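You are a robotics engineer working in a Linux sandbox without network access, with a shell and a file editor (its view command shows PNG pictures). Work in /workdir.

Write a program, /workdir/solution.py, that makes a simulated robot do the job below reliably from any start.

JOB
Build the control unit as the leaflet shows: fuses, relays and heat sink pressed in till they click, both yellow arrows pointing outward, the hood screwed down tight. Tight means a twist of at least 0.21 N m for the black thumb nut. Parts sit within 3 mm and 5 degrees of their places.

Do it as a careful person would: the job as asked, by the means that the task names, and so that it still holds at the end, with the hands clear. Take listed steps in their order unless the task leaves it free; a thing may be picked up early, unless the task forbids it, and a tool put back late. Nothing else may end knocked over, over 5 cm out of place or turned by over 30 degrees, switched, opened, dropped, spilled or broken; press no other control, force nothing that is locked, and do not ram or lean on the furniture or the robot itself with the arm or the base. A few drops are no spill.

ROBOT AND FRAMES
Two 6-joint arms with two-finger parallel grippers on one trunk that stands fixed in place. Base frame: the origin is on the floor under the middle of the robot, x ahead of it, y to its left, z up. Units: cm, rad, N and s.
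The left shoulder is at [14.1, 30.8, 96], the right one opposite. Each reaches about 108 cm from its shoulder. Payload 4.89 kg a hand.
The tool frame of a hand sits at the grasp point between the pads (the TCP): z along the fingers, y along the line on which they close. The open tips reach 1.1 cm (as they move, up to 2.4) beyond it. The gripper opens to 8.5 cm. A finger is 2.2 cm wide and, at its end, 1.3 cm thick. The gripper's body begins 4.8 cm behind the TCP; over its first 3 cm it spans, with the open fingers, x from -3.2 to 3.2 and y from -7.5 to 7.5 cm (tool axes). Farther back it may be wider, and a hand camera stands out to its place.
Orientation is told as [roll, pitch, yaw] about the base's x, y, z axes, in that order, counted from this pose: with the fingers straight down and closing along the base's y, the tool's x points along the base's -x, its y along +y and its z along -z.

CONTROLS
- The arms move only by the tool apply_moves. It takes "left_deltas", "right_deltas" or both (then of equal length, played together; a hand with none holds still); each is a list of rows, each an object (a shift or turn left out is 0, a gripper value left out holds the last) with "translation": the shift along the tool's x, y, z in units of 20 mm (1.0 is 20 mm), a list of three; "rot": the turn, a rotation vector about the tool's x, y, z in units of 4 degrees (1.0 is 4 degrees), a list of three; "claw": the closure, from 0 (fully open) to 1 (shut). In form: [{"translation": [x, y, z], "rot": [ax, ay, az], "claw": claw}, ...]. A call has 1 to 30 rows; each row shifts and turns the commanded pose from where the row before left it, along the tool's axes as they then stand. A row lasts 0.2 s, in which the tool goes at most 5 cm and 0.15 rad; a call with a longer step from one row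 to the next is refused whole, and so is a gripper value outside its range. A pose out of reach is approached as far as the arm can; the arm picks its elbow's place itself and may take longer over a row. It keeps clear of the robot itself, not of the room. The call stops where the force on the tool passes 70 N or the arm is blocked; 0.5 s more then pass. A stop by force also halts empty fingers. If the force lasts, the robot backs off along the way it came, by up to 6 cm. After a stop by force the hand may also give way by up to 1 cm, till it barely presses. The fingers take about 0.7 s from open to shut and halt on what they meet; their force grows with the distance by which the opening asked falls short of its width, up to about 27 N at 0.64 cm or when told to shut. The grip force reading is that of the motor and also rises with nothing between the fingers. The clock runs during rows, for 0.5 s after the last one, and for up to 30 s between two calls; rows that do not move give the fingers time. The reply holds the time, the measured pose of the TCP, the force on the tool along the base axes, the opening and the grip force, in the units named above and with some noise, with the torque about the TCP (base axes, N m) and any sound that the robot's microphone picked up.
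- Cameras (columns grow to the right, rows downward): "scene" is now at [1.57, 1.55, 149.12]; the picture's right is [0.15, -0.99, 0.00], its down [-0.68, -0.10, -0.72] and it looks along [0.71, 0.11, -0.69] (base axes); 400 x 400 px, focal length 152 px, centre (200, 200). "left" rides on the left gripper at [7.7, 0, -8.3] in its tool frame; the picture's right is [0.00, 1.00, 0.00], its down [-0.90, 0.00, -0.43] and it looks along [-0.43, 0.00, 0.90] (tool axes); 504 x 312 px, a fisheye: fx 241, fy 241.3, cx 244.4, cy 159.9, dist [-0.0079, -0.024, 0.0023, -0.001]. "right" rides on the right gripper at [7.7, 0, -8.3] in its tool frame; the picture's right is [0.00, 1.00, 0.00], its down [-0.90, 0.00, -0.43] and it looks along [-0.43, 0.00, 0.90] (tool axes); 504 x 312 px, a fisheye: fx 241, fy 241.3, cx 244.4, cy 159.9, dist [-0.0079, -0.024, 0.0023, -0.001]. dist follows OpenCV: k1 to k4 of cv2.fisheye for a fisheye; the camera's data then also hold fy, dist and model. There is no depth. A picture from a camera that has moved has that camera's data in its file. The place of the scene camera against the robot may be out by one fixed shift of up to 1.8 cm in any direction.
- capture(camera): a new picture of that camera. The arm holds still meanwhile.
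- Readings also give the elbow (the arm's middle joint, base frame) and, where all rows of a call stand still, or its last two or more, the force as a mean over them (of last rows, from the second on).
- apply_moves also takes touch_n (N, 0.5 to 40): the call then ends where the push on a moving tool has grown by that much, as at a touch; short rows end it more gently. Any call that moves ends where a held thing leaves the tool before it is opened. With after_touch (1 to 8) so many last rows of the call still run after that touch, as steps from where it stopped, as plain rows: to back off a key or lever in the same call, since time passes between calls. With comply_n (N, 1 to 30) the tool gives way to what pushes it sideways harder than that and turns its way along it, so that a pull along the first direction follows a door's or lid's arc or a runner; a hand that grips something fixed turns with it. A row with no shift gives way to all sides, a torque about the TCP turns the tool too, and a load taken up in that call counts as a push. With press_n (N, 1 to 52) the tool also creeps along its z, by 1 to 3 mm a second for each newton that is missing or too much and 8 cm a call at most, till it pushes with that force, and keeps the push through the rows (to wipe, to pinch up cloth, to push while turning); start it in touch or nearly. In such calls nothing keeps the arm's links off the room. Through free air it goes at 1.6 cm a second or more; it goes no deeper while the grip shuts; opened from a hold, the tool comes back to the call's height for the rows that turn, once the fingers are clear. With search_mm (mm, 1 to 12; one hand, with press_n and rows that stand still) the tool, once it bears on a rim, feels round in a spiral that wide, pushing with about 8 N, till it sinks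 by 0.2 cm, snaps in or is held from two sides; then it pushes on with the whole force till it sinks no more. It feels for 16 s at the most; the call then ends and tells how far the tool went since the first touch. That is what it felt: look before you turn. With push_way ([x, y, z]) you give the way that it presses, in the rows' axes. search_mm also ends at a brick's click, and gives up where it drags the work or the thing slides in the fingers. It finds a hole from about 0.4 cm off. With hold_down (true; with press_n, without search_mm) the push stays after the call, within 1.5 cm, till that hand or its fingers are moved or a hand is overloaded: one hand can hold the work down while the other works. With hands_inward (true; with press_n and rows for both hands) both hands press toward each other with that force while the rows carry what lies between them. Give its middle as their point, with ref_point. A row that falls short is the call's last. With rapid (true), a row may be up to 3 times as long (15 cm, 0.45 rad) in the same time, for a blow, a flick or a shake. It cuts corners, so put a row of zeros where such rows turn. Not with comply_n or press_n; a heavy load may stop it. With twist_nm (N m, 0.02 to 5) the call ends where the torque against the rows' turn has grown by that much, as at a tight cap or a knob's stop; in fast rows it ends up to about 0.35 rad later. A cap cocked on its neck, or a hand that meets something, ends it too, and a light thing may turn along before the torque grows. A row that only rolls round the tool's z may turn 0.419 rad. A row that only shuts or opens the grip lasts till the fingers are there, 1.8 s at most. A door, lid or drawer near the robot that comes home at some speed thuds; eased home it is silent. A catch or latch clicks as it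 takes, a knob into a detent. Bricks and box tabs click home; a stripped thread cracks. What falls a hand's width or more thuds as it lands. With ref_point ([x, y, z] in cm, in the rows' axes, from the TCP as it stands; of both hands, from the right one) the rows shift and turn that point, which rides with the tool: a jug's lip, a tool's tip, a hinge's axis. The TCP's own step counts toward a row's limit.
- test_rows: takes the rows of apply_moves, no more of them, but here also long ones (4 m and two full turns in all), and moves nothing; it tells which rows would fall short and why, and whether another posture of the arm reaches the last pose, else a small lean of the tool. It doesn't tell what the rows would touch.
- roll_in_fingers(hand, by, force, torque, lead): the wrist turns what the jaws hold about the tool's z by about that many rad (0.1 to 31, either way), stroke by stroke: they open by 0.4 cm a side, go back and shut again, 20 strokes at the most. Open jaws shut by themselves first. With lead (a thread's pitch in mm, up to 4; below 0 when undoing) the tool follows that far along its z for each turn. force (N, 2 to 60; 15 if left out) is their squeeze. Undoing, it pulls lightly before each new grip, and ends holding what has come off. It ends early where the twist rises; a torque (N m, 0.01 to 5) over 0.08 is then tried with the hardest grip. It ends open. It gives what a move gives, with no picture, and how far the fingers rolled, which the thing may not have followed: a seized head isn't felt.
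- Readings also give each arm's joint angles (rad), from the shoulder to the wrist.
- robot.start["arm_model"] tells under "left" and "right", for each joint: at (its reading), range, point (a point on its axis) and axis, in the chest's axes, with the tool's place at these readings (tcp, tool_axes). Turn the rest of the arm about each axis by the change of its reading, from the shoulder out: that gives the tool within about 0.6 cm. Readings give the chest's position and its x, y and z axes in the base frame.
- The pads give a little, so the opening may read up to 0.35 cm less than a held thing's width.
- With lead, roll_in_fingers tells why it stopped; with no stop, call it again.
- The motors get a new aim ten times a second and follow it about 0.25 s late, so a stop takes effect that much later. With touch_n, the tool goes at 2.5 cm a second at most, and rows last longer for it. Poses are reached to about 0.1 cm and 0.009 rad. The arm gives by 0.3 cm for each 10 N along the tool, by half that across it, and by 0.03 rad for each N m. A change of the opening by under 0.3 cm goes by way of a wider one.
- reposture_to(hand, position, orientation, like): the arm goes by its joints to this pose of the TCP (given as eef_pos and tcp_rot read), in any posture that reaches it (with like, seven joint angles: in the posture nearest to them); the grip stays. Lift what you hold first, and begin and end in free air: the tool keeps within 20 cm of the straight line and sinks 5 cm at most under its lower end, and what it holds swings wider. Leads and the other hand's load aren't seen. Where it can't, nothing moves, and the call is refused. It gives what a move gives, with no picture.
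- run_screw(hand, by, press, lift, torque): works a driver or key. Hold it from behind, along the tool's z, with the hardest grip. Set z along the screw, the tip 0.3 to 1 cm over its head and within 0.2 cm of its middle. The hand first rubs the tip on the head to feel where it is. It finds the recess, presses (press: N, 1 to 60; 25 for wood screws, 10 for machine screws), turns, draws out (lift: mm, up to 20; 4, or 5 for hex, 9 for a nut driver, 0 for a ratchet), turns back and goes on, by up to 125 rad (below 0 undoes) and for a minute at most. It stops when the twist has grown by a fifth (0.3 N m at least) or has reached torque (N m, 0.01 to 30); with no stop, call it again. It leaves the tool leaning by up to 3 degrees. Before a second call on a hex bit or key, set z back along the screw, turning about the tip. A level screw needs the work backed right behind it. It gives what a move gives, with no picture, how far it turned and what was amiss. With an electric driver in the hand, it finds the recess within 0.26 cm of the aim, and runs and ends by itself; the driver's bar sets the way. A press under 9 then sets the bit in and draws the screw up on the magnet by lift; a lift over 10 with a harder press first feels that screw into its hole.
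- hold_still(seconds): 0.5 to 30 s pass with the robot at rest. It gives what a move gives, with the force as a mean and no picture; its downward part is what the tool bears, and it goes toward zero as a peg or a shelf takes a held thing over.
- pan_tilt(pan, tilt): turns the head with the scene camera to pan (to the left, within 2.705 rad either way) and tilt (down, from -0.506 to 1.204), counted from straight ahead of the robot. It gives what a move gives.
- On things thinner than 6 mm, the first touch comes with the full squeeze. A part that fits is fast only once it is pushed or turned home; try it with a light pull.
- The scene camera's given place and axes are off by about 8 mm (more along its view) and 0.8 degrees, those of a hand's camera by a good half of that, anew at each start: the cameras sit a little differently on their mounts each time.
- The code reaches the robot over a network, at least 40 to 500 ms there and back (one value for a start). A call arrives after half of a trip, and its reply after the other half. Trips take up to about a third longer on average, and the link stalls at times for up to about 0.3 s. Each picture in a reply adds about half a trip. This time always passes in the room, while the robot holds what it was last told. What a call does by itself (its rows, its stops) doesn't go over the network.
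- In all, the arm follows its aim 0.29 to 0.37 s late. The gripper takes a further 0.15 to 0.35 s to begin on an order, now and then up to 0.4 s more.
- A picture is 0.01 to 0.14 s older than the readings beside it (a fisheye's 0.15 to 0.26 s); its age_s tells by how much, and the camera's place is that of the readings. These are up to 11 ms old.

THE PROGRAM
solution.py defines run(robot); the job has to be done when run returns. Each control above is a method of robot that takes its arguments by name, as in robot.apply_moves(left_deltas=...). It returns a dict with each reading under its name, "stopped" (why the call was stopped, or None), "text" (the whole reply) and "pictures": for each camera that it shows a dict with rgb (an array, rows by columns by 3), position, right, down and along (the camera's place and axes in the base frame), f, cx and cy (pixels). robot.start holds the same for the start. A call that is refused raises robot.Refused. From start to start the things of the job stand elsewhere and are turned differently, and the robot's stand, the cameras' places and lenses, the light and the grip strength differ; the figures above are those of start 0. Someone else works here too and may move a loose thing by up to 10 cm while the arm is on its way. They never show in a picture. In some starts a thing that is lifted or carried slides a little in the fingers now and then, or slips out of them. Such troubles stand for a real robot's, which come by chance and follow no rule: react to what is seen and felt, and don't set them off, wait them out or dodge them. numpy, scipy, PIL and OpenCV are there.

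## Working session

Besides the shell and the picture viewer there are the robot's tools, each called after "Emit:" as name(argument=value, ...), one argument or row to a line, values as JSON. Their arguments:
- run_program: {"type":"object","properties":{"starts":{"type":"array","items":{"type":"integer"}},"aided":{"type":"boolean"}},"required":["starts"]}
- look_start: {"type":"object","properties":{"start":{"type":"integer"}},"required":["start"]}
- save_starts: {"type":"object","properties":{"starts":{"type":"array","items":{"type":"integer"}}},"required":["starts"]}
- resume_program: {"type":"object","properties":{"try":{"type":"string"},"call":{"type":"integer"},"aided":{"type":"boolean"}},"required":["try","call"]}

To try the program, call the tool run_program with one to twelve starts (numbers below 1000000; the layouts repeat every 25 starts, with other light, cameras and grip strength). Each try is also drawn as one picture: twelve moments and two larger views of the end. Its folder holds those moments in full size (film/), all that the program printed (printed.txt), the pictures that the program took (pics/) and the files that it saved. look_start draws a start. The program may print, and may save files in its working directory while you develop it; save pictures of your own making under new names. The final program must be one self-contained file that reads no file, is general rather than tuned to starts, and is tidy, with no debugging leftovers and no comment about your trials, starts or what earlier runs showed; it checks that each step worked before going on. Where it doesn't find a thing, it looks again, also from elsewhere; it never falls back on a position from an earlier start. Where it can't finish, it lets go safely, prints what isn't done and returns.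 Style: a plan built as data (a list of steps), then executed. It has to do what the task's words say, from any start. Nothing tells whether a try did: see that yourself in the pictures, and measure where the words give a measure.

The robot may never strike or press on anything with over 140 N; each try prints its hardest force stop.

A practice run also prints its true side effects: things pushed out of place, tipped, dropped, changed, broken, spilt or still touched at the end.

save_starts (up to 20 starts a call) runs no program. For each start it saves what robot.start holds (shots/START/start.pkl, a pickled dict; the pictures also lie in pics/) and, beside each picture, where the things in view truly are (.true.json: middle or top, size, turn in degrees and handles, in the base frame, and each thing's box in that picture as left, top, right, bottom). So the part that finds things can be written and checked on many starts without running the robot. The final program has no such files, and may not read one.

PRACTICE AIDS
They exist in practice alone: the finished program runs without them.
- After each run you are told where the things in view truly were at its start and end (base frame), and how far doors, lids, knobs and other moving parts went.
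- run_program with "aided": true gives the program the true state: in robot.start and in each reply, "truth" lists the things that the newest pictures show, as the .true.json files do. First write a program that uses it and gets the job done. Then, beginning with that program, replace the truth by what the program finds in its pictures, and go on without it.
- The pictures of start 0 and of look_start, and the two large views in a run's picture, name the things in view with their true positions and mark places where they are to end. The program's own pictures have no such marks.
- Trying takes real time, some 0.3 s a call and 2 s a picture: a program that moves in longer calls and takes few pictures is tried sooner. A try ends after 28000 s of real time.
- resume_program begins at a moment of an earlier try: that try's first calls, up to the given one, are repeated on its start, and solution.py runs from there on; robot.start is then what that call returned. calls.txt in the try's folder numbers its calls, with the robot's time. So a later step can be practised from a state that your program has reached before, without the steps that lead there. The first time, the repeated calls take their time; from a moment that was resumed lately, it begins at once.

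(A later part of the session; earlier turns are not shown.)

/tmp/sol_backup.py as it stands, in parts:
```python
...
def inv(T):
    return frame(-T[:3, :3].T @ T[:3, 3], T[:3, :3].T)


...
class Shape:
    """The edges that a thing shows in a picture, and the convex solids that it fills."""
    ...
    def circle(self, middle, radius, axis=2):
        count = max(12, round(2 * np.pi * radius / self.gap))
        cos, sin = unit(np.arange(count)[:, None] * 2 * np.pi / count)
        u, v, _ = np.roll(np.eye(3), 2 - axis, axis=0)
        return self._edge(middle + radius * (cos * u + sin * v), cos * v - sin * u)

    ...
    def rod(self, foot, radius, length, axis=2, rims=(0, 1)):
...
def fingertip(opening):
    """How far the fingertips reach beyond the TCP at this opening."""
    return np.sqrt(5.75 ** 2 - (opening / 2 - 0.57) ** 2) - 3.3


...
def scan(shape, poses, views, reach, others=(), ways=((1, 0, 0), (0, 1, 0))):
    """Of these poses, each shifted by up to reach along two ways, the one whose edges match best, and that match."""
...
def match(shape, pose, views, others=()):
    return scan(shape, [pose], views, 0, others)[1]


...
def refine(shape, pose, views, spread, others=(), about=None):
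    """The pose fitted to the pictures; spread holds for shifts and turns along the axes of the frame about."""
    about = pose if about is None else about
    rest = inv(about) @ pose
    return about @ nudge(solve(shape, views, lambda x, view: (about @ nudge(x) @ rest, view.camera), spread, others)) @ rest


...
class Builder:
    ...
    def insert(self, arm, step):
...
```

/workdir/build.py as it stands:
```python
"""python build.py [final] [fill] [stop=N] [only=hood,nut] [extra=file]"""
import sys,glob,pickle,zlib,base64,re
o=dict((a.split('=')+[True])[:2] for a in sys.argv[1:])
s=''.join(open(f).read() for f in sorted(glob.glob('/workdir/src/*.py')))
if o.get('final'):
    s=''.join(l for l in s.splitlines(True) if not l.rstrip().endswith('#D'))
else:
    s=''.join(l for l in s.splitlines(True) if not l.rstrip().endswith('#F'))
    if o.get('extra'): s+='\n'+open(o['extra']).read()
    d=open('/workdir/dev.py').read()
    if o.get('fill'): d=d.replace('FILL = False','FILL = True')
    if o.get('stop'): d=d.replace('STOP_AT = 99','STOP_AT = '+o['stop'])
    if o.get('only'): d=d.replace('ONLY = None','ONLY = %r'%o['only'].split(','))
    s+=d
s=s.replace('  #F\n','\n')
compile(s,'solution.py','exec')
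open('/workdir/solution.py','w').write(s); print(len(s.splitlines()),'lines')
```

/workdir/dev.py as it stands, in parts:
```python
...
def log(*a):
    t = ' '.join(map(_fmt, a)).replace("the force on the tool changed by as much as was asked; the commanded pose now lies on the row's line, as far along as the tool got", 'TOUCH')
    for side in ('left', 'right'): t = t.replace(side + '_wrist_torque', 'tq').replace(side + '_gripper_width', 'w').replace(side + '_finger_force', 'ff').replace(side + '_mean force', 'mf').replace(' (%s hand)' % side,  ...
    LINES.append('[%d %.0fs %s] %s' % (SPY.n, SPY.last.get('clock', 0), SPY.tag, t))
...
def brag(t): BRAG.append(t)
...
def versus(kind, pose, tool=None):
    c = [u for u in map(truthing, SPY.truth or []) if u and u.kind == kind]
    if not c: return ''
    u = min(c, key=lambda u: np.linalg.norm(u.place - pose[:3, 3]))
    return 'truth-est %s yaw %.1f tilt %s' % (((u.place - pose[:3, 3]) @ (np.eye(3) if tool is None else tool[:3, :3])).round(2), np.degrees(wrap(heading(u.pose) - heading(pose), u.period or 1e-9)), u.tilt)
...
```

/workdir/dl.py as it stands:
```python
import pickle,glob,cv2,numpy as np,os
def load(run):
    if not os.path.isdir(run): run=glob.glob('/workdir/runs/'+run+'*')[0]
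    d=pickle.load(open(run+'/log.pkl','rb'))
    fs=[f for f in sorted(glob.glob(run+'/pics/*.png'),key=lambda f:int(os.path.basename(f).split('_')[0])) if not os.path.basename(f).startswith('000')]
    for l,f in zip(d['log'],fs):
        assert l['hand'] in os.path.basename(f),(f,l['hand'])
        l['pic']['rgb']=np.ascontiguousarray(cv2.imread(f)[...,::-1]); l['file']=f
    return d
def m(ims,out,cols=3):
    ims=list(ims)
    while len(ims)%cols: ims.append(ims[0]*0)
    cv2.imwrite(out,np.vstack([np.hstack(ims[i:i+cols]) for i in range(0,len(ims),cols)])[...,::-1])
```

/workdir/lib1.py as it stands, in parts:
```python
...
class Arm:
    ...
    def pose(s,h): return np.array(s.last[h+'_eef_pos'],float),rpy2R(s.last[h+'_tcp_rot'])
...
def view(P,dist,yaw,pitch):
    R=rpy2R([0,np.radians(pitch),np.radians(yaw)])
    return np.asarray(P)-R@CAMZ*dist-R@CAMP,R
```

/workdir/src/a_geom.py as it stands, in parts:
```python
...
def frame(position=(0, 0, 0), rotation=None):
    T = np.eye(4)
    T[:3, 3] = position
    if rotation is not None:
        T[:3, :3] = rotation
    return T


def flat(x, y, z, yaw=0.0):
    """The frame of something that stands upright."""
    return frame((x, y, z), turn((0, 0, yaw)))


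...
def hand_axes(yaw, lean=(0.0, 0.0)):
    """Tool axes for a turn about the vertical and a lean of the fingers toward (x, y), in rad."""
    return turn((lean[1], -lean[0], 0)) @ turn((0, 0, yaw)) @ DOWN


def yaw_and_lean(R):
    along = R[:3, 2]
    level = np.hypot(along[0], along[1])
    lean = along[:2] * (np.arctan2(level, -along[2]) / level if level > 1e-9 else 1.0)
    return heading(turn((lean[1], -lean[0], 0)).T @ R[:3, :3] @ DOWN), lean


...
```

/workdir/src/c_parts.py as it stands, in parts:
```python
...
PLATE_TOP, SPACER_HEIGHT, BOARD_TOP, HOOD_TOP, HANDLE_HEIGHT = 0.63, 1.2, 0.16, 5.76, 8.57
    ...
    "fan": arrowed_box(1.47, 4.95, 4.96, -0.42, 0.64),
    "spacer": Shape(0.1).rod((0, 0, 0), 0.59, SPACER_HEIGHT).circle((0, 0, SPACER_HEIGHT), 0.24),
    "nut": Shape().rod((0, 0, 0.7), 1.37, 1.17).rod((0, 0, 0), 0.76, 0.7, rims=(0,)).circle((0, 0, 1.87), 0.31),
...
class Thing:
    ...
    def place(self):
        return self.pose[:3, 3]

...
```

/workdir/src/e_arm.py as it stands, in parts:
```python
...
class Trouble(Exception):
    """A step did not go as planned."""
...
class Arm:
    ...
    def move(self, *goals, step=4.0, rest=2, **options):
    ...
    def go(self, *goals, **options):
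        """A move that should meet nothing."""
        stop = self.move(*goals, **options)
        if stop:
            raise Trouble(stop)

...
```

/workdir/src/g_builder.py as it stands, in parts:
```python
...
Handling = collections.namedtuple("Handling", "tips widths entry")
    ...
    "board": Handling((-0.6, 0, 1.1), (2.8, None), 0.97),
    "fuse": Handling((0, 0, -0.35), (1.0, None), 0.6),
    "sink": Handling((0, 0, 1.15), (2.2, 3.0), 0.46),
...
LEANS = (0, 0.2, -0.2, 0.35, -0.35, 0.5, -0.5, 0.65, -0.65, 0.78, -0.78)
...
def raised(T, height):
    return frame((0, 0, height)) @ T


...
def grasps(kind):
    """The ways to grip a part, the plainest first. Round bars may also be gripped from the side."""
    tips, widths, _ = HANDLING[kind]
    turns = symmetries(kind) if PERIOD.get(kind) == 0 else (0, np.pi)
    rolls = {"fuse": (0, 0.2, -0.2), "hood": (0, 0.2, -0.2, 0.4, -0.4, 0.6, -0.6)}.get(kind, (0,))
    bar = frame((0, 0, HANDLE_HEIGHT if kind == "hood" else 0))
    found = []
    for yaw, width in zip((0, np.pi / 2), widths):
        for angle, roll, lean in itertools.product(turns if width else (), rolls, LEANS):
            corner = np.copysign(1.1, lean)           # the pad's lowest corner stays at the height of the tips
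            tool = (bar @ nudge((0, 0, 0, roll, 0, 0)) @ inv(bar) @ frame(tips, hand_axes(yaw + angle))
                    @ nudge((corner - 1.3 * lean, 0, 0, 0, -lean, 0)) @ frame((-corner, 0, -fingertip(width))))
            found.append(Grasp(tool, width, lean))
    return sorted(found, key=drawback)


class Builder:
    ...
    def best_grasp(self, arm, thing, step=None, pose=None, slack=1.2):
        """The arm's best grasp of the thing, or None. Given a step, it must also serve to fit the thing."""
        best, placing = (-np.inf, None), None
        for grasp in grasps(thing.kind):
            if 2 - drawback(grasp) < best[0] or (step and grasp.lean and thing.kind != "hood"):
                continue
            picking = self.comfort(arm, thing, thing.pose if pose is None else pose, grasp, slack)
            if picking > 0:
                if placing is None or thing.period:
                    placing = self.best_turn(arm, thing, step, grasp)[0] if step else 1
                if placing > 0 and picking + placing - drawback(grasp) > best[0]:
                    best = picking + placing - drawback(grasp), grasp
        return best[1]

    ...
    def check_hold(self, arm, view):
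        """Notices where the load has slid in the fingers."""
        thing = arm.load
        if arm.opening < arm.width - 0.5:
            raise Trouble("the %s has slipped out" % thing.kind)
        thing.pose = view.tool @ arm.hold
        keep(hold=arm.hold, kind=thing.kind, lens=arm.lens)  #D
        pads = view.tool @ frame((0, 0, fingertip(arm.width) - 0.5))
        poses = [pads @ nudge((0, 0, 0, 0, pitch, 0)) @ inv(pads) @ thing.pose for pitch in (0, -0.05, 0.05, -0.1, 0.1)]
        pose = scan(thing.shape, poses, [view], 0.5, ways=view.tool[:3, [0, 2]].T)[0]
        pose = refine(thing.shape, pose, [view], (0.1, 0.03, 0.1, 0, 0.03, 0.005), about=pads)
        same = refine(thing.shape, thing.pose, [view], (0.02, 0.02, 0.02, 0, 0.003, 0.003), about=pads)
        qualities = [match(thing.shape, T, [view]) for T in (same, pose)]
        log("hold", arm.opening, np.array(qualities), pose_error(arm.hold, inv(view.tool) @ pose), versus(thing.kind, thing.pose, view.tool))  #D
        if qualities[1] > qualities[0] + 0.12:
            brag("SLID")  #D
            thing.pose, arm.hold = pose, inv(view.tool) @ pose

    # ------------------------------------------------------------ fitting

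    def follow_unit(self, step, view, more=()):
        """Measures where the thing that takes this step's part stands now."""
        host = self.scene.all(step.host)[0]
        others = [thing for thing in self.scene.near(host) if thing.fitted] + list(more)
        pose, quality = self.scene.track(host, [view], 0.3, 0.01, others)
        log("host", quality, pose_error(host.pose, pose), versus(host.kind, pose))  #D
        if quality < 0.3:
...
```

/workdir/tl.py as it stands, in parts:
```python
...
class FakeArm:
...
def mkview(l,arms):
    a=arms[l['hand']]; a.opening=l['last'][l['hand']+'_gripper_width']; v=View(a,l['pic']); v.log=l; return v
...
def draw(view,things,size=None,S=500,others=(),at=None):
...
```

View /workdir/start0/pics/000_scene.png

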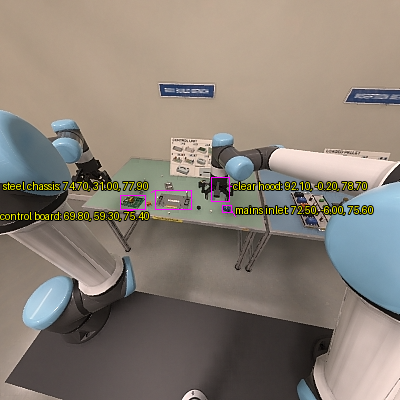

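```bash
cd /workdir && ls runs; cat runs/014_start102/dev.txt | cut -c1-260 | head -150; cat bias.py err.py t6.py
```

```text
002_start1
004_start1
005_start1
006_start6
007_start1
008_start6
009_start2
009_start7
010_start17
011_start17
012_start17
012_start2
012_start30
012_start5
013_start1
014_start100
014_start101
014_start102
014_start103
014_start104
014_start105
014_start106
014_start107
014_start108
014_start109
014_start110
014_start111
[12 22s survey] survey board 0.2/0; spacer 0.2/-0; spacer 0.2/0; spacer 0.1/-0; fan 0.3/1; inlet 0.2/180; hood 0.2/-0; fuse 0.3/-1; fuse 0.2/-4; relay 0.2/-2; relay 0.2/-5; sink 1.2/65; nut 0.1/0; nut 0.2/-0; rest 0.2/-0; chassis 0.2/-0; **EXTRA leaflet [ 94.2
[26 58s calibrate] calibration right [ 0.207 -0.097 -0.083 -0.002 -0.     0.001 -0.157  0.003  0.096 -0.004] 0.614 7
======== step 0 spacer cpu 13
[28 65s hover spacer] hover sink 1.2/65 
[29 69s hover spacer] grasp right 1.180 0.000 -0.447
[31 72s close spacer] close look 0.572 [-0.016 -0.028  0.     0.     0.     0.   ] truth-est [ 0.13  0.1  -0.1 ] yaw -0.0 tilt 0
[34 78s close spacer] gripped 1.210 [ 0.1 -0.6 -0.1] [ 0.049  0.032  0.05  -0.007  0.001 -0.   ]
[36 80s held spacer] hold 1.210 [0.219 0.3  ] [-0.351 -0.005  0.495 -0.     0.052  0.   ] truth-est [-0.09  0.04  0.1 ] yaw 0.0 tilt 0
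[38 85s seat spacer] hold 1.210 [0.288 0.339] [-0.39  -0.015  0.465  0.    -0.039  0.   ] truth-est [-0.04  0.04  0.08] yaw 0.0 tilt 0
[38 85s seat spacer] host 0.571 [-0.013 -0.038  0.     0.     0.    -0.003] truth-est [ 0.03  0.06 -0.1 ] yaw 0.2 tilt 0
[38 85s seat spacer] align [-0.25   0.009  0.     0.001  0.001  0.001]
[40 87s seat spacer] hold 1.210 [0.294 0.335] [-0.4   -0.008  0.471  0.    -0.043  0.   ] truth-est [-0.02  0.08  0.1 ] yaw -0.0 tilt 0
[40 87s seat spacer] host 0.568 [0.014 0.009 0.    0.    0.    0.002] truth-est [ 0.02  0.05 -0.1 ] yaw 0.1 tilt 0
[40 87s seat spacer] align [-0.04  -0.05   0.     0.002  0.001  0.003]
[41 90s seat spacer] lowered stopped in row 11: TOUCH 1.034 [ 0.8 -0.2 -0.5] tq: [0.0, -0.02, -0.04] | w: 1.21 | ff: 40.7
[42 93s seat spacer] pressed 7 None 0.054 [ 0.6 -1.5  8.8] mf: [1.97, -0.99, 2.97] | tq: [0.01, 0.03, -0.02] | w: 1.21 | ff: 41.1
[47 102s done spacer] host 0.610 [-0.018  0.037  0.     0.     0.     0.001] truth-est [ 0.03  0.02 -0.1 ] yaw 0.0 tilt 0
[47 102s done spacer] done 0.355 [-0.043 -0.045 -0.008  0.002 -0.029  0.   ] truth-est [ 0.   -0.   -0.03] yaw 0.0 tilt 0       
======== step 1 spacer cpu 15
[49 106s hover spacer] hover sink 1.2/65 
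[50 112s hover spacer] grasp right 1.180 0.000 -0.088
[52 114s close spacer] close look 0.472 [0.04  0.007 0.    0.    0.    0.   ] truth-est [ 0.06 -0.01 -0.1 ] yaw 0.0 tilt 0
[55 120s close spacer] gripped 1.150 [-0.4  0.8  0.5] [ 0.165 -0.088  0.048  0.001 -0.003 -0.003]
[57 122s held spacer] hold 1.150 [0.446 0.484] [-0.251  0.001  0.273 -0.    -0.041 -0.   ] truth-est [-0.06  0.06  0.1 ] yaw 0.0 tilt 0
[59 126s seat spacer] hold 1.150 [0.215 0.258] [-0.403  0.016  0.465 -0.    -0.034 -0.   ] truth-est [-0.04  0.09  0.12] yaw 0.0 tilt 0
[59 126s seat spacer] host 0.695 [ 0.061 -0.014  0.     0.     0.    -0.001] truth-est [-0.03  0.03 -0.1 ] yaw 0.1 tilt 0
[59 126s seat spacer] align [ 0.087 -0.128  0.     0.002  0.001  0.003]
[61 128s seat spacer] hold 1.150 [0.217 0.27 ] [-0.414  0.015  0.467 -0.    -0.033 -0.   ] truth-est [-0.06  0.01  0.14] yaw -0.0 tilt 0
[61 128s seat spacer] host 0.695 [-0.019  0.024  0.     0.     0.    -0.004] truth-est [-0.01  0.01 -0.1 ] yaw 0.3 tilt 0
[61 128s seat spacer] align [-0.057 -0.089  0.     0.002  0.001 -0.   ]
[63 130s seat spacer] hold 1.150 [0.221 0.246] [-0.016 -0.007 -0.092  0.    -0.037  0.   ] truth-est [-0.1   0.04  0.13] yaw -0.0 tilt 0
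[63 130s seat spacer] host 0.690 [0.001 0.005 0.    0.    0.    0.001] truth-est [-0.01  0.   -0.1 ] yaw 0.3 tilt 0
[63 130s seat spacer] align [-0.106  0.034  0.     0.002  0.001  0.001]
[65 132s seat spacer] hold 1.150 [0.296 0.329] [-0.416  0.013  0.464 -0.    -0.053 -0.   ] truth-est [-0.05 -0.    0.12] yaw 0.0 tilt 0
[65 132s seat spacer] host 0.695 [-0.021 -0.018  0.     0.     0.     0.001] truth-est [ 0.01  0.02 -0.1 ] yaw 0.2 tilt 0
[65 132s seat spacer] align [0.03  0.089 0.    0.002 0.001 0.002]
[67 138s seat spacer] lowered stopped in row 17: TOUCH 0.061 [ 0.  -0.3  0.4] tq: [0.0, 0.0, -0.04] | w: 1.15 | ff: 40.6
[72 146s done spacer] host 0.646 [0.01  0.011 0.    0.    0.    0.002] truth-est [ 0.    0.01 -0.1 ] yaw 0.1 tilt 0
[72 146s done spacer] done 0.466 [-0.009  0.03  -0.032  0.019  0.007  0.   ] truth-est [-0.    0.08 -0.03] yaw 0.0 tilt 0      
======== step 2 spacer cpu 20
[74 150s hover spacer] hover sink 1.2/65 
[75 154s hover spacer] grasp right 1.180 0.000 0.123
[77 157s close spacer] close look 0.550 [-0.045  0.011  0.     0.     0.     0.   ] truth-est [ 0.13  0.03 -0.1 ] yaw -0.0 tilt 0
[79 161s close spacer] gripped 1.160 [-0.2 -0.6  0.3] [-0.098 -0.018  0.013  0.005 -0.002 -0.002]
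[81 163s held spacer] hold 1.160 [0.273 0.305] [-0.358 -0.003  0.467 -0.    -0.019  0.   ] truth-est [-0.09  0.01  0.06] yaw -0.0 tilt 0
[83 168s seat spacer] hold 1.160 [0.149 0.218] [ 0.447  0.    -0.414 -0.     0.083  0.   ] truth-est [-0.06  0.    0.14] yaw -0.0 tilt 0
[83 168s seat spacer] host 0.705 [ 0.014  0.016  0.     0.     0.    -0.   ] truth-est [-0.01 -0.01 -0.1 ] yaw 0.1 tilt 0
[83 168s seat spacer] align [-0.061  0.066  0.    -0.001  0.003 -0.   ]
[85 170s seat spacer] hold 1.160 [0.215 0.228] [ 0.018  0.002  0.111  0.     0.101 -0.   ] truth-est [-0.12 -0.01  0.15] yaw 0.0 tilt 0
[85 170s seat spacer] host 0.707 [-0.009 -0.005  0.     0.     0.     0.   ] truth-est [-0.  -0.  -0.1] yaw 0.1 tilt 0
[85 170s seat spacer] align [-0.01  -0.064  0.    -0.001  0.003 -0.   ]
[86 172s seat spacer] lowered stopped in row 7: TOUCH 2.096 [ 0.2 -0.1 -0.1] tq: [0.01, 0.0, 0.04] | w: 1.16 | ff: 40.8
[87 176s seat spacer] pressed 7 None 0.936 [-1.9 -2.5  1.9] mf: [-2.21, -1.88, 2.84] | tq: [-0.05, 0.08, 0.0] | w: 1.16 | ff: 40.8
[88 179s seat spacer] pressed 9 None 0.096 [-4.2 -3.8  8.7] mf: [-3.14, -2.6, 5.99] | tq: [-0.06, 0.09, -0.01] | w: 1.16 | ff: 40.8
[93 187s done spacer] host 0.669 [0.001 0.001 0.    0.    0.    0.   ] truth-est [-0.  -0.  -0.1] yaw 0.1 tilt 0
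[93 187s done spacer] done 0.441 [ 0.011  0.023 -0.014 -0.016 -0.008  0.   ] truth-est [ 0.03  0.02 -0.03] yaw 0.0 tilt 0        
======== step 3 spacer cpu 23
[96 197s hover spacer] grasp right 1.180 0.000 0.107
[98 199s close spacer] close look 0.541 [-0.007 -0.004  0.     0.     0.     0.   ] truth-est [ 0.1   0.07 -0.1 ] yaw -0.0 tilt 0
[101 205s close spacer] gripped 1.140 [0.  0.6 0.9] [-0.051 -0.106  0.097 -0.     0.003 -0.   ]
[103 207s held spacer] hold 1.140 [0.171 0.375] [-0.267  0.003  0.233  0.     0.052 -0.   ] truth-est [-0.23  0.03  0.07] yaw 0.0 tilt 0
[105 212s seat spacer] hold 1.140 [0.254 0.295] [-0.425 -0.019  0.439  0.    -0.095  0.   ] truth-est [ 0.12  0.04 -0.07] yaw -0.0 tilt 3
[105 212s seat spacer] host 0.645 [-0.027 -0.039  0.     0.     0.     0.   ] truth-est [ 0.02  0.04 -0.1 ] yaw 0.1 tilt 0
[105 212s seat spacer] align [-0.048  0.181  0.     0.002 -0.003 -0.002]
[107 214s seat spacer] hold 1.140 [0.163 0.216] [-0.305 -0.002  0.445  0.     0.106 -0.   ] truth-est [ 0.11  0.03 -0.06] yaw -0.0 tilt 3
[107 214s seat spacer] host 0.648 [ 0.011 -0.016  0.     0.     0.    -0.001] truth-est [ 0.01  0.05 -0.1 ] yaw 0.1 tilt 0
[107 214s seat spacer] align [-0.02  -0.042  0.     0.002 -0.004 -0.002]
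[108 216s seat spacer] lowered stopped in row 8: TOUCH 1.772 [ 0.1 -2.8  0.3] tq: [-0.05, 0.0, 0.01] | w: 1.14 | ff: 41.0
[109 220s seat spacer] pressed 7 None 0.413 [ 1.8 -4.1  0.7] mf: [0.53, -3.92, 1.43] | tq: [-0.1, -0.05, -0.03] | w: 1.14 | ff: 41.1
[110 223s seat spacer] pressed 9 None -0.136 [-0.2 -4.6  8.4] mf: [-0.3, -4.23, 6.24] | tq: [-0.1, 0.05, 0.0] | w: 1.14 | ff: 40.8
[115 232s done spacer] host 0.636 [0.001 0.024 0.    0.    0.    0.   ] truth-est [ 0.01  0.03 -0.1 ] yaw 0.1 tilt 0
[115 232s done spacer] done 0.449 [-0.007  0.069 -0.012  0.009 -0.03   0.   ] truth-est [ 0.01  0.05 -0.03] yaw -0.0 tilt 0        
======== step 4 board cpu 26
[118 239s hover board] grasp right 2.800 0.000 0.379
[120 241s close board] close look 0.644 [-0.    -0.005  0.     0.     0.     0.001] truth-est [ 0.08  0.08 -0.1 ] yaw 0.5 tilt 0
[123 248s close board] gripped 2.830 [ 0.8  0.3 -0.6] [ 0.039 -0.078  0.07  -0.002 -0.001  0.002]
[125 249s held board] hold 2.830 [0.655 0.655] [-0.007 -0.01   0.023  0.    -0.001  0.   ] truth-est [0.02 0.04 0.04] yaw 0.6 tilt 0
[127 257s seat board] hold 2.830 [0.671 0.67 ] [-0.006 -0.001  0.029  0.    -0.002 -0.001] truth-est [ 0.03 -0.02  0.09] yaw 0.2 tilt 0
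[127 257s seat board] host 0.618 [-0.066  0.006  0.     0.     0.     0.003] truth-est [ 0.08  0.02 -0.1 ] yaw -0.1 tilt 0
[127 257s seat board] align [ 0.158 -0.023  0.     0.     0.001  0.004]
[129 259s seat board] hold 2.830 [0.666 0.666] [ 0.     0.001  0.023  0.    -0.002 -0.001] truth-est [ 0.04 -0.01  0.11] yaw 0.2 tilt 0
[129 259s seat board] host 0.649 [ 0.065  0.053  0.     0.     0.    -0.007] truth-est [ 0.01 -0.03 -0.1 ] yaw 0.3 tilt 0
[129 259s seat board] align [ 0.023  0.109  0.     0.     0.001 -0.002]
[131 261s seat board] hold 2.830 [0.67 0.67] [-0.003  0.     0.022  0.    -0.002 -0.001] truth-est [0.01 0.01 0.06] yaw 0.2 tilt 0
[131 261s seat board] host 0.630 [ 0.013  0.018  0.     0.     0.    -0.003] truth-est [-0.   -0.05 -0.1 ] yaw 0.5 tilt 0
[131 261s seat board] align [ 0.008  0.036  0.     0.     0.001 -0.006]
[132 265s seat board] lowered stopped in row 11: TOUCH 0.065 [-0.4  0.1  1.3] tq: [-0.03, 0.04, 0.0] | w: 2.83 | ff: 40.8
[137 272s done board] host 0.611 [-0.054 -0.06   0.     0.     0.     0.006] truth-est [ 0.05  0.01 -0.1 ] yaw 0.1 tilt 0
[137 272s done board] done 0.632 [-0.046  0.02   0.068  0.013  0.002 -0.004] truth-est [ 0.05  0.11 -0.03] yaw 0.0 tilt 0      
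======== step 5 fuse cpu 30
[140 283s hover fuse] grasp right 1.000 0.000 0.842
[142 285s close fuse] close look 0.477 [0.019 0.003 0.    0.    0.    0.003] truth-est [ 0.02  0.03 -0.06] yaw -0.1 tilt 9
[145 291s close fuse] gripped 1.020 [-0.9 -0.5  4.7] [-0.029 -0.133 -0.114 -0.003 -0.001  0.004]
[147 293s held fuse] hold 1.020 [0.335 0.374] [-0.118  0.     0.266 -0.    -0.034 -0.   ] truth-est [0.08 0.03 0.07] yaw 0.1 tilt 8
[149 297s seat fuse] hold 1.020 [0.409 0.453] [-0.081 -0.021  0.224  0.    -0.015 -0.001] truth-est [0.04 0.09 0.11] yaw 0.2 tilt 8
[149 297s seat fuse] host 0.646 [-0.037  0.055  0.     0.     0.    -0.003] truth-est [ 0.09  0.05 -0.03] yaw 0.0 tilt 0
[149 297s seat fuse] align [ 0.095  0.199  0.     0.001 -0.    -0.001]
[151 300s seat fuse] hold 1.020 [0.354 0.415] [-0.19  -0.014  0.386 -0.    -0.049 -0.   ] truth-est [0.01 0.04 0.1 ] yaw 0.3 tilt 8
[151 300s seat fuse] host 0.531 [ 0.003  0.011  0.     0.     0.    -0.021] truth-est [ 0.09  0.04 -0.03] yaw 0.1 tilt 0
[151 300s seat fuse] align [-0.277  0.177  0.     0.001  0.    -0.022]
[153 302s seat fuse] hold 1.020 [0.336 0.358] [-0.233  0.001  0.431  0.    -0.074  0.001] truth-est [0.03 0.02 0.05] yaw 0.1 tilt 8
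[153 302s seat fuse] host 0.139 [-0.229  0.241  0.     0.     0.    -0.014] truth-est [ 0.32 -0.2  -0.03] yaw -5.5 tilt 0
[153 302s seat fuse] host wide 0.140 [-0.209  0.232  0.     0.     0.    -0.011] truth-est [ 0.29 -0.19 -0.03] yaw -5.7 tilt 0
[153 302s seat fuse] TROUBLE the board is not where it was
[154 306s seat fuse] spot [ 80.646 -32.471  74.596] -0.805
[156 312s seat fuse] down [ 0.103 -0.03  -0.006  0.001  0.    -0.   ]
[161 319s hover fuse] hover spacer 0.7/0; spacer 0.8/-0; **MISSED fuse [ 69.5 -16.8  77.1]; **MISSED fuse [ 75.2 -40.9  78.3]; **MISSED fuse [ 75.5 -41.1  78.2] 
[162 323s hover fuse] grasp right 1.000 0.200 0.842
[164 326s close fuse] close look 0.453 [0.028 0.064 0.    0.    0.    0.042] truth-est [ 0.03 -0.05 -0.1 ] yaw -0.5 tilt 9
[167 332s close fuse] gripped 1.010 [0.7 2.  2.5] [-0.035 -0.045 -0.031 -0.004  0.003  0.007]
[169 333s held fuse] hold 1.010 [0.2   0.244] [-0.5    0.008  0.505  0.    -0.058  0.001] truth-est [-0.03  0.07  0.01] yaw -0.1 tilt 9
[171 336s seat fuse] hold 1.010 [0.356 0.413] [-0.165  0.008  0.114  0.    -0.001  0.001] truth-est [-0.05  0.06  0.01] yaw 0.3 tilt 9
[171 336s seat fuse] host 0.166 [-0.263  0.266  0.     0.     0.    -0.028] truth-est [ 0.35 -0.22 -0.03] yaw -4.6 tilt 0
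[171 336s seat fuse] host wide 0.163 [-0.269  0.276  0.     0.     0.    -0.022] truth-est [ 0.35 -0.23 -0.03] yaw -5.1 tilt 0
[171 336s seat fuse] TROUBLE the board is not where it was
[172 340s seat fuse] spot [ 80.643 -32.515  74.596] -0.774
[174 346s seat fuse] down [ 0.037  0.038  0.022  0.001  0.005 -0.   ]
[179 354s hover fuse] hover spacer 0.7/0; spacer 0.8/-0; **MISSED fuse [ 75.3 -40.9  78.4] 
[180 358s hover fuse] grasp right 1.000 0.200 0.849
[182 361s close fuse] close look 0.440 [-0.017  0.064  0.     0.     0.     0.084] truth-est [ 0.11 -0.08 -0.1 ] yaw -0.4 tilt 9
[184 364s close fuse] TROUBLE stopped in row 6: TOUCH
[189 372s hover fuse] hover spacer 0.7/0; spacer 0.8/-0 
[190 376s hover fuse] grasp right 1.000 0.200 0.834
[192 379s close fuse] close look 0.432 [0.014 0.028 0.    0.    0.    0.06 ] truth-est [ 0.09 -0.03 -0.1 ] yaw 0.1 tilt 9
[194 382s close fuse] TROUBLE stopped in row 6: TOUCH
Traceback (most recent call last):
  File "solution.py", line 1511, in run
    _run(SPY)
    ~~~~^^^^^
  File "solution.py", line 1402, in run
    builder.carry_out(step)
    ~~~~~~~~~~~~~~~~~^^^^^^
  File "solution.py", line 1392, in carry_out
    self.fit(self.take(step), step)
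             ~~~~~~~~~^^^^^^
  File "solution.py", line 1381, in take
    self.pick(arm, thing, step)
    ~~~~~~~~~^^^^^^^^^^^^^^^^^^
  File "solution.py", line 1235, in pick
    arm.go(raised(arm.pose, (pose @ grasp)[2, 3] - arm.pose[2, 3]), step=0.5, touch_n=6)
    ~~~~~~^^^^^^^^^^^^^^^^^^^^^^^^^^^^^^^^^^^^^^^^^^^^^^^^^^^^^^^^^^^^^^^^^^^^^^^^^^^^^^
  File "solution.py", line 621, in go
    raise Trouble(stop)
<run_path>.Trouble: stopped in row 6 (right hand): the force on the tool changed by as much as was asked; the commanded pose now lies on the row's line, as far along as the tool got

import sys,re
from tl import *
R=collections.defaultdict(list); M=collections.defaultdict(list)
for run in sorted(sum([glob.glob('/workdir/runs/'+r+'*') for r in sys.argv[1:]],[])):
    d=pickle.load(open(run+'/log.pkl','rb')); L={l['n']:l for l in d['log']}; C={c['n']:c for c in d['calls']}
    for line in open(run+'/dev.txt'):
        mm=re.match(r'\[(\d+) \d+s (\w+) (\w+)\] (close look|host|hold) .*truth-est \[(.*?)\]',line)
        if mm:
            l=L[int(mm[1])]; tool=camera_frame(l['pic'])@inv(CAMERA_MOUNT); e=np.array(mm[5].split(),float)
            if mm[4]!='hold': e=e@hand_axes(yaw_and_lean(tool)[0])
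            if np.abs(e).max()<0.3: R[(mm[3],mm[2],mm[4])].append(e)
    last=None
    for c in d['calls']:
        side='left' if 'left_deltas' in c['kw'] else 'right'
        p=np.array(c['r'][side+'_eef_pos'])
        if c['kw'].get('touch_n') and last is not None and np.linalg.norm(c['r'][side+'_wrist_force'])<1.5: M[c['tag'].split()[0]].append((p-last)[:2])
        last=p
for k in sorted(R): v=np.array(R[k]); print(k,len(v),v.mean(0),v.std(0))
for k,v in M.items(): print(k,np.histogram(np.abs(v).ravel(),np.arange(0,0.21,0.02))[0])
"""true lateral error at the last look before the first lowering, in tool axes"""
import sys
from tl import *
R=collections.defaultdict(list)
for run in sorted(sum([glob.glob('/workdir/runs/'+r+'*') for r in sys.argv[1:]],[])):
    d=pickle.load(open(run+'/log.pkl','rb')); L={l['n']:l for l in d['log']}; C={c['n']:c for c in d['calls']}
    import re
    step=None; seen=set(); slid=False
    for line in open(run+'/dev.txt'):
        mm=re.match(r'======== step (\d+)',line)
        if mm: step=int(mm[1])
        mm=re.match(r'\[(\d+) .*\] lowered .*? (-?\d+\.\d+) \[',line)
        if mm and step not in seen:
            seen.add(step); n=int(mm[1]); l=L.get(n-1) or L.get(n-2); S=PLAN[step]
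            tool=camera_frame(l['pic'])@inv(CAMERA_MOUNT); est=tool@l['kept']['hold']
            T=[u for u in map(truthing,l['truth']) if u]
            part=min([u for u in T if u.kind==S.kind] or [None],key=lambda u:u and np.linalg.norm(u.place-est[:3,3])); host=[u for u in T if u.kind==S.host]
            if not part or not host or np.linalg.norm(part.place-est[:3,3])>1: continue
            seat=host[0].pose@S.seat
            if S.kind=='nut' and np.linalg.norm((seat[:3,3]-part.place)[:2])>3: seat=host[0].pose@flat(0,0,0,np.pi)@S.seat
            moved=np.array(C[n]['r'][l['hand']+'_eef_pos'])-l['last'][l['hand']+'_eef_pos']
            yaw=hand_axes(yaw_and_lean(tool)[0])
            R[S.kind].append([*((part.place-seat[:3,3])@yaw)[:2],*(moved@yaw)[:2],float(mm[2]),int(run.split('start')[1])])
for k,v in R.items():
    v=np.array(v); ok=np.abs(v[:,:2]).max(1)<0.5
    print(k,len(v),'mean',v[ok,:4].mean(0),'sd',v[ok,:4].std(0))
    print('   ',' '.join('(%.2f %.2f|%.2f)'%(a[0],a[1],a[4]) for a in v))
from tl import *
for n in range(25):
    t0=time.time(); b=fake_builder(n); arm=b.fitter; out=[]
    arms=sorted(b.arms,key=lambda a:a is not b.fitter)
    for step in PLAN:
        th=b.scene.loose(step.kind)
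        if not th:
            t=Thing(step.kind,b.seat_of(step)); t.fitted=True; b.scene.things.append(t); continue
        t=th[0]
        for a in (arms if t.kind=='hood' else arms[:1]):
            g=b.best_grasp(a,t,step)
            if g: break
        if g and (t.kind=='hood' or lean_of(g.tool)>0.01): out.append('%s direct %s lean %.2f tot %.0f roll %.1f'%(t.kind,'' if a is arm else 'HELPER',g.lean,np.degrees(lean_of(g.tool)),a.roll(t.pose@g.tool)))
        if g is None:
            for a in arms:
                g=b.best_grasp(a,t)
                if g is not None: break
            if g is None: out.append('**%s NONE'%t.kind)
            else:
                a.load,a.hold,a.width,a.pose=t,inv(g.tool),g.width,t.pose@g.tool; b.scene.things.remove(t)
                try: sp=b.free_spot(a,step); r='%.0fcm/%.1f'%(np.linalg.norm(sp[:2,3]-t.place[:2]),wrap(heading(sp)-heading(t.pose)))
                except Trouble: r='**nospot'
                b.scene.things.append(t); a.load=None
                out.append('%s %s w%.1f lean %.0f roll %.1f %s'%(t.kind,'' if a is arm else 'HELPER',g.width,np.degrees(lean_of(g.tool)),a.roll(a.pose),r))
        t.pose,t.fitted=b.seat_of(step),True
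    print(n,arm.side,'%.1fs'%(time.time()-t0),'; '.join(out))
```

```bash
cd /workdir && cat > /tmp/sb.py <<'EOF'
import sys; sys.path.insert(0,'/workdir')
from tl import *
V=[]
for run in sorted(glob.glob('/workdir/runs/014_*')):
    d=load(run); st=d['states'][0]
    arms={s:FakeArm() for s in ('left','right')}
    for s,L in zip(('left','right'),st['lens']): arms[s].lens=L
    for l in d['log']:
        if l['tag']=='close spacer':
            v=mkview(l,arms)
            T=[u for u in map(truthing,l['truth']) if u and u.kind=='spacer']
            u=min(T,key=lambda u:np.linalg.norm(u.place[:2]-v.tool[:2,3]))
            if abs(u.place[2]-74)<0.1: V.append((v,u,st['level']))
print(len(V), 'level',np.mean([a[2] for a in V]),np.std([a[2] for a in V]))
def test(name,sh,dz=0):
    E=[];Q=[]
    for v,u,level in V:
        p=flat(*u.place[:2],level+dz)
        p=scan(sh,[p],[v],0.3)[0]; p=refine(sh,p,[v],(0.3,0.3,0,0,0,0))
        E.append((u.place-p[:3,3])@hand_axes(yaw_and_lean(v.tool)[0])); Q.append(match(sh,p,[v]))
    E=np.array(E); print(name,E.mean(0),E.std(0),np.mean(Q))
for r in (0.55,0.59,0.62):
  for h in (1.2,1.27,1.35):
    test((r,h),Shape(0.1).rod((0,0,0),r,h).circle((0,0,h),0.24))
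test('top only',Shape(0.1).rod((0,0,0),0.59,1.2,rims=(1,)).circle((0,0,1.2),0.24))
test('top nohole',Shape(0.1).rod((0,0,0),0.59,1.2,rims=(1,)))
test('bottom',Shape(0.1).rod((0,0,0),0.59,1.2,rims=(0,)))
test('hole',Shape(0.1).rod((0,0,0),0.59,1.2,rims=()).circle((0,0,1.2),0.24))
ims=[draw(v,[Thing('spacer',flat(*u.place[:2],level))],size=25,S=300) for v,u,level in V[::4][:12]]
m(ims,'/tmp/a.png',4)
EOF
python /tmp/sb.py
```

```text
60 level 74.05003498259728 0.037433094233746696
(0.55, 1.2) [-0.071  0.011  0.05 ] [0.051 0.065 0.037] 0.4600187962200085
(0.55, 1.27) [-0.106  0.011  0.05 ] [0.06  0.06  0.037] 0.455082466161883
(0.55, 1.35) [-0.168  0.012  0.05 ] [0.075 0.06  0.037] 0.44364627909033144
(0.59, 1.2) [-0.086  0.005  0.05 ] [0.059 0.052 0.037] 0.5101333882358859
(0.59, 1.27) [-0.136  0.004  0.05 ] [0.066 0.051 0.037] 0.48497584650784387
(0.59, 1.35) [-0.191  0.004  0.05 ] [0.073 0.05  0.037] 0.46060864138001156
(0.62, 1.2) [-0.104 -0.003  0.05 ] [0.057 0.046 0.037] 0.4759730548169666
(0.62, 1.27) [-0.146 -0.004  0.05 ] [0.072 0.046 0.037] 0.44405175672961417
(0.62, 1.35) [-0.209 -0.003  0.05 ] [0.07  0.049 0.037] 0.42991435882613577
top only [-0.101  0.004  0.05 ] [0.053 0.051 0.037] 0.529807671113898
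top nohole [-0.09   0.003  0.05 ] [0.052 0.052 0.037] 0.5108177909941515
bottom [-0.015  0.001  0.05 ] [0.061 0.057 0.037] 0.4979048535052008
hole [-0.107  0.007  0.05 ] [0.067 0.054 0.037] 0.5110468134785024
```

View /tmp/a.png

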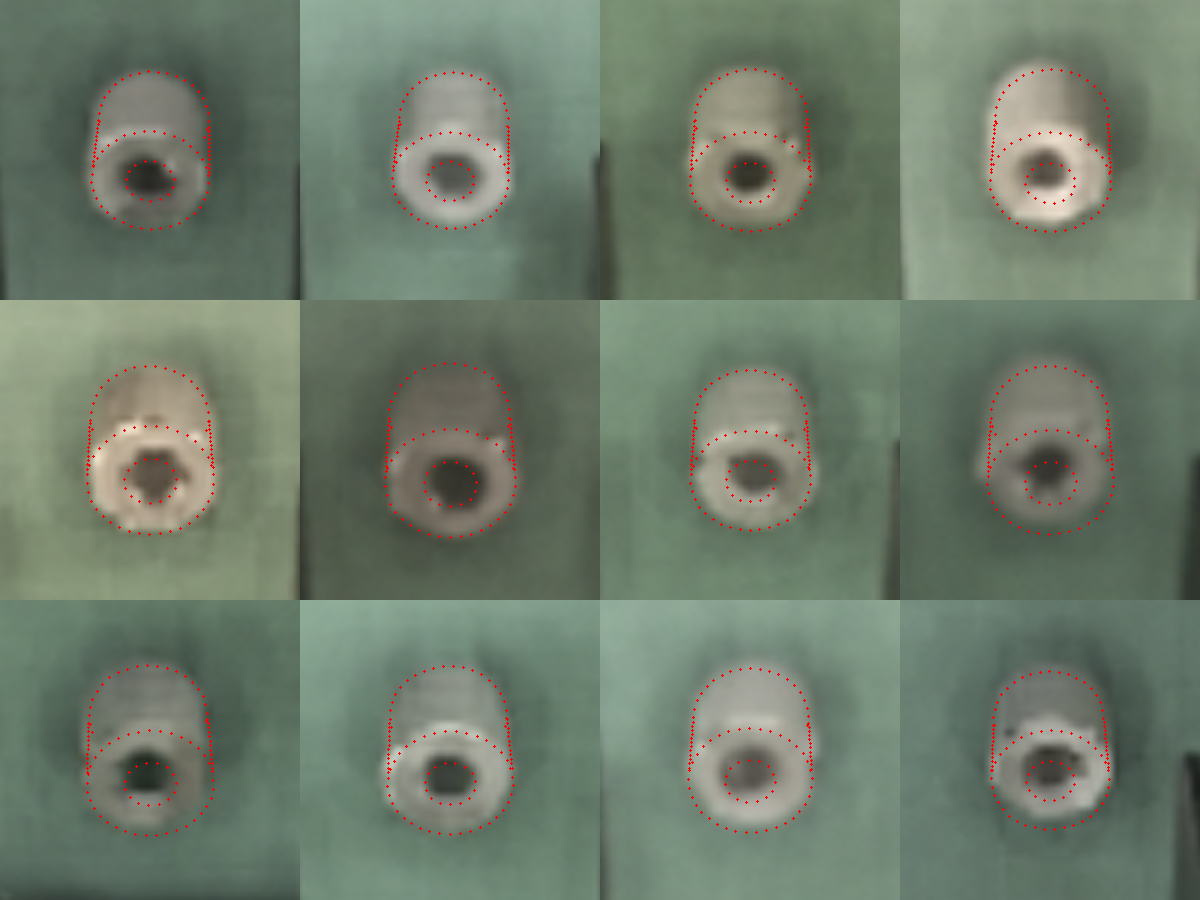

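```bash
cd /workdir && sed -i '/^for r in (0.55/,$d' /tmp/sb.py && cat >> /tmp/sb.py <<'EOF'
for r in (0.57,0.59):
  for h in (1.05,1.1,1.14):
   for ho in (0.24,0.27):
    test((r,h,ho),Shape(0.1).rod((0,0,0),r,h).circle((0,0,h),ho))
EOF
python /tmp/sb.py
```

```text
60 level 74.05003498259728 0.037433094233746696
(0.57, 1.05, 0.24) [-0.015  0.01   0.05 ] [0.056 0.054 0.037] 0.48288377143056505
(0.57, 1.05, 0.27) [-0.01   0.011  0.05 ] [0.057 0.057 0.037] 0.4835940419759247
(0.57, 1.1, 0.24) [-0.037  0.01   0.05 ] [0.05  0.055 0.037] 0.49444283810105116
(0.57, 1.1, 0.27) [-0.026  0.01   0.05 ] [0.052 0.056 0.037] 0.4943060188371891
(0.57, 1.14, 0.24) [-0.048  0.009  0.05 ] [0.05  0.055 0.037] 0.4971933625759324
(0.57, 1.14, 0.27) [-0.038  0.008  0.05 ] [0.051 0.055 0.037] 0.49627365935268736
(0.59, 1.05, 0.24) [-0.004  0.005  0.05 ] [0.056 0.052 0.037] 0.5201927056925196
(0.59, 1.05, 0.27) [0.005 0.006 0.05 ] [0.055 0.053 0.037] 0.5201852609576032
(0.59, 1.1, 0.24) [-0.025  0.005  0.05 ] [0.052 0.052 0.037] 0.5230856239061383
(0.59, 1.1, 0.27) [-0.019  0.005  0.05 ] [0.052 0.052 0.037] 0.5230558041531572
(0.59, 1.14, 0.24) [-0.044  0.005  0.05 ] [0.052 0.052 0.037] 0.5202141495355321
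(0.59, 1.14, 0.27) [-0.037  0.005  0.05 ] [0.052 0.052 0.037] 0.5200184823762812
```

```bash
cd /workdir && python - <<'EOF'
import re
def sub(f,a,b,n=1):
    s=open(f).read(); assert s.count(a)>=1,(f,a); open(f,'w').write(s.replace(a,b) if n==0 else s.replace(a,b,n))
c='src/c_parts.py'; g='src/g_builder.py'
sub(c,'Shape(0.1).rod((0, 0, 0), 0.59, SPACER_HEIGHT).circle((0, 0, SPACER_HEIGHT), 0.24)','Shape(0.1).rod((0, 0, 0), 0.59, 1.1).circle((0, 0, 1.1), 0.26)')
sub(g,'''    "fuse": Handling((0, 0, -0.35), (1.0, None), 0.6),''','''    "fuse": Handling((0, 0, -0.35), (1.0, None), 0.6),''')
sub(g,'''        for angle, roll, lean in itertools.product(turns if width else (), rolls, LEANS):''','''        for angle, roll, lean in itertools.product(turns if width else (), rolls, LEANS[3:7] if kind == "fuse" else LEANS):''')
sub(g,'''(step and grasp.lean and thing.kind != "hood")''','''(step and grasp.lean and thing.kind not in ("hood", "fuse"))''')
sub(g,'''        arm.go(raised(arm.pose, (pose @ grasp)[2, 3] - arm.pose[2, 3]), step=0.5, touch_n=6)
''','''        if arm.move(raised(arm.pose, (pose @ grasp)[2, 3] - arm.pose[2, 3]), step=0.5, touch_n=5):
            brag("touch%.2f" % (arm.pose[2, 3] - (pose @ grasp)[2, 3]))  #D
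            if arm.pose[2, 3] > (pose @ grasp)[2, 3] + 0.25:
                raise Trouble("the fingers met something above the %s" % thing.kind)
            arm.go(raised(arm.pose, 0.12))
''')
s=open(g).read()
a=s.index('        pads = view.tool @ frame((0, 0, fingertip(arm.width) - 0.5))'); b=s.index('    # ------------------------------------------------------------ fitting')
s=s[:a]+'''        drops = np.arange(-0.3, 0.81, 0.05)
        qualities = np.array([match(thing.shape, raised(thing.pose, -drop), [view]) for drop in drops])
        drop, gain = drops[qualities.argmax()], qualities.max() - qualities[np.abs(drops) < 0.16].max()
        log("hold", arm.opening, qualities.max(), drop, gain, versus(thing.kind, thing.pose, view.tool))  #D
        if gain > 0.12:
            brag("SLID%.2f" % drop)  #D
            thing.pose = raised(thing.pose, -drop)
            arm.hold = inv(view.tool) @ thing.pose

'''+s[b:]
open(g,'w').write(s)
EOF
python t6.py 2>&1 | cut -c1-330; python build.py fill only=hood,nut
```

```text
0 left 2.1s fuse direct  lean -0.35 tot 20 roll 1.1; fuse direct  lean -0.35 tot 20 roll 1.1; fan  w1.5 lean 11 roll 0.7 4cm/0.0; hood direct  lean 0.20 tot 16 roll -0.4
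1 left 1.8s fuse direct  lean -0.35 tot 20 roll 1.4; fuse direct  lean -0.35 tot 20 roll -1.5; relay  w2.1 lean 11 roll -1.0 4cm/0.0; hood direct HELPER lean 0.50 tot 31 roll -0.9
2 right 2.0s fuse direct  lean -0.35 tot 20 roll 0.7; fuse direct  lean -0.35 tot 20 roll 0.8; hood direct  lean 0.35 tot 23 roll 0.6; nut  w2.8 lean 20 roll 0.1 12cm/0.0
3 left 1.7s fuse direct  lean -0.35 tot 20 roll -0.9; fuse direct  lean -0.35 tot 20 roll -1.0; relay  w2.1 lean 11 roll -0.5 4cm/0.0; hood direct  lean 0.35 tot 23 roll 1.4
4 left 1.5s fuse direct  lean -0.35 tot 20 roll -0.6; fuse direct  lean -0.35 tot 20 roll -0.7; hood direct  lean 0.20 tot 16 roll 0.5
5 left 1.9s fuse direct  lean -0.35 tot 20 roll -1.3; fuse direct  lean -0.35 tot 20 roll -1.3; inlet  w2.0 lean 37 roll -0.5 14cm/0.0; hood direct  lean 0.20 tot 16 roll 1.4
6 left 1.8s fuse direct  lean -0.35 tot 20 roll -1.0; fuse direct  lean -0.35 tot 20 roll -1.0; inlet  w2.0 lean 11 roll 0.1 4cm/0.0; hood direct  lean 0.50 tot 31 roll 0.8; nut  w2.8 lean 11 roll 0.1 6cm/0.0
7 left 2.0s spacer  w1.2 lean 11 roll -0.0 4cm/0.0; fuse direct  lean -0.35 tot 20 roll -1.1; fuse direct  lean -0.35 tot 20 roll -1.1; relay  w2.1 lean 20 roll 0.9 8cm/0.0; hood direct  lean 0.35 tot 23 roll -0.3; nut  w2.8 lean 11 roll 0.1 4cm/0.0
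8 left 1.6s fuse direct  lean -0.35 tot 20 roll -1.1; fuse direct  lean -0.35 tot 20 roll -1.1; relay  w2.1 lean 11 roll 0.3 6cm/0.0; hood direct  lean 0.50 tot 31 roll 1.2
9 right 2.0s fuse direct  lean -0.35 tot 20 roll 0.8; fuse direct  lean 0.35 tot 20 roll 1.0; fan  w1.5 lean 20 roll -1.0 6cm/0.0; hood direct  lean 0.50 tot 36 roll 0.7; nut  w2.8 lean 29 roll -0.2 14cm/0.0
10 right 1.6s fuse direct  lean -0.35 tot 20 roll 0.9; fuse direct  lean -0.35 tot 20 roll 1.0; hood direct  lean 0.35 tot 23 roll -1.1
11 right 1.9s fuse direct  lean -0.35 tot 20 roll 0.8; fuse direct  lean -0.35 tot 20 roll 0.8; fan  w1.5 lean 37 roll -0.3 16cm/0.0; hood direct  lean 0.35 tot 30 roll 0.7
12 left 1.7s fuse direct  lean -0.35 tot 20 roll -1.2; fuse direct  lean -0.35 tot 20 roll -1.2; relay  w2.8 lean 20 roll 0.9 8cm/0.0; hood direct  lean -0.20 tot 16 roll -1.6
13 left 1.4s fuse direct  lean -0.35 tot 20 roll -1.2; fuse direct  lean -0.35 tot 20 roll -1.2; hood direct  lean 0.20 tot 16 roll 1.1
14 right 2.8s fuse direct  lean -0.35 tot 20 roll 0.9; fuse direct  lean -0.35 tot 20 roll 0.9; hood direct  lean 0.35 tot 23 roll 0.8; nut  w2.8 lean 45 roll 0.1 16cm/0.0; nut  w2.8 lean 29 roll -0.0 12cm/0.0
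15 left 1.7s fuse direct  lean -0.35 tot 20 roll -1.3; fuse direct  lean -0.35 tot 20 roll -1.3; inlet  w5.0 lean 11 roll 0.2 8cm/0.0; hood direct HELPER lean 0.35 tot 23 roll -0.9
16 right 1.8s fuse direct  lean -0.35 tot 20 roll 0.9; fuse direct  lean -0.35 tot 20 roll 1.0; hood direct  lean 0.35 tot 23 roll 0.8; nut  w2.8 lean 20 roll -0.2 12cm/0.0
17 left 1.5s fuse direct  lean -0.35 tot 20 roll 1.0; fan  w1.5 lean 0 roll 0.2 0cm/-0.5; hood direct  lean 0.00 tot 0 roll 1.1
18 right 1.8s fuse direct  lean -0.35 tot 20 roll 0.3; fuse direct  lean -0.35 tot 20 roll 0.4; inlet  w2.0 lean 20 roll 0.3 10cm/0.0; fan  w1.5 lean 11 roll -0.1 6cm/0.0; hood direct  lean 0.50 tot 44 roll 0.8
19 left 2.2s fuse direct  lean -0.35 tot 20 roll -1.4; fuse direct  lean -0.35 tot 20 roll -1.4; relay  w2.1 lean 11 roll 0.3 8cm/0.0; hood direct HELPER lean 0.50 tot 29 roll -0.2; nut  w2.8 lean 29 roll -0.0 12cm/0.0
20 left 1.5s fuse direct  lean -0.35 tot 20 roll -1.3; fuse direct  lean -0.35 tot 20 roll -1.3; inlet  w2.0 lean 20 roll 0.1 10cm/0.0; hood direct  lean 0.50 tot 36 roll 1.3
21 right 2.3s fuse direct  lean -0.35 tot 20 roll 0.6; fuse direct  lean -0.35 tot 20 roll 0.6; hood direct  lean 0.65 tot 39 roll 0.4; nut  w2.8 lean 29 roll 0.1 12cm/0.0
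22 left 1.5s fuse direct  lean -0.35 tot 20 roll -1.2; fuse direct  lean -0.35 tot 20 roll -1.3; inlet  w2.0 lean 11 roll 1.2 2cm/0.0; hood direct  lean 0.35 tot 30 roll 1.1; nut  w2.8 lean 11 roll 0.2 8cm/0.0
23 left 1.1s fuse direct  lean 0.35 tot 20 roll 1.3; fuse direct  lean 0.35 tot 20 roll 1.3; relay  w2.1 lean 11 roll 1.2 2cm/0.0; hood direct  lean -0.50 tot 31 roll -1.6
24 left 1.0s fuse direct  lean -0.35 tot 20 roll 1.1; fuse direct  lean -0.35 tot 20 roll 1.1; hood direct  lean 0.20 tot 16 roll 1.0
1518 lines
```

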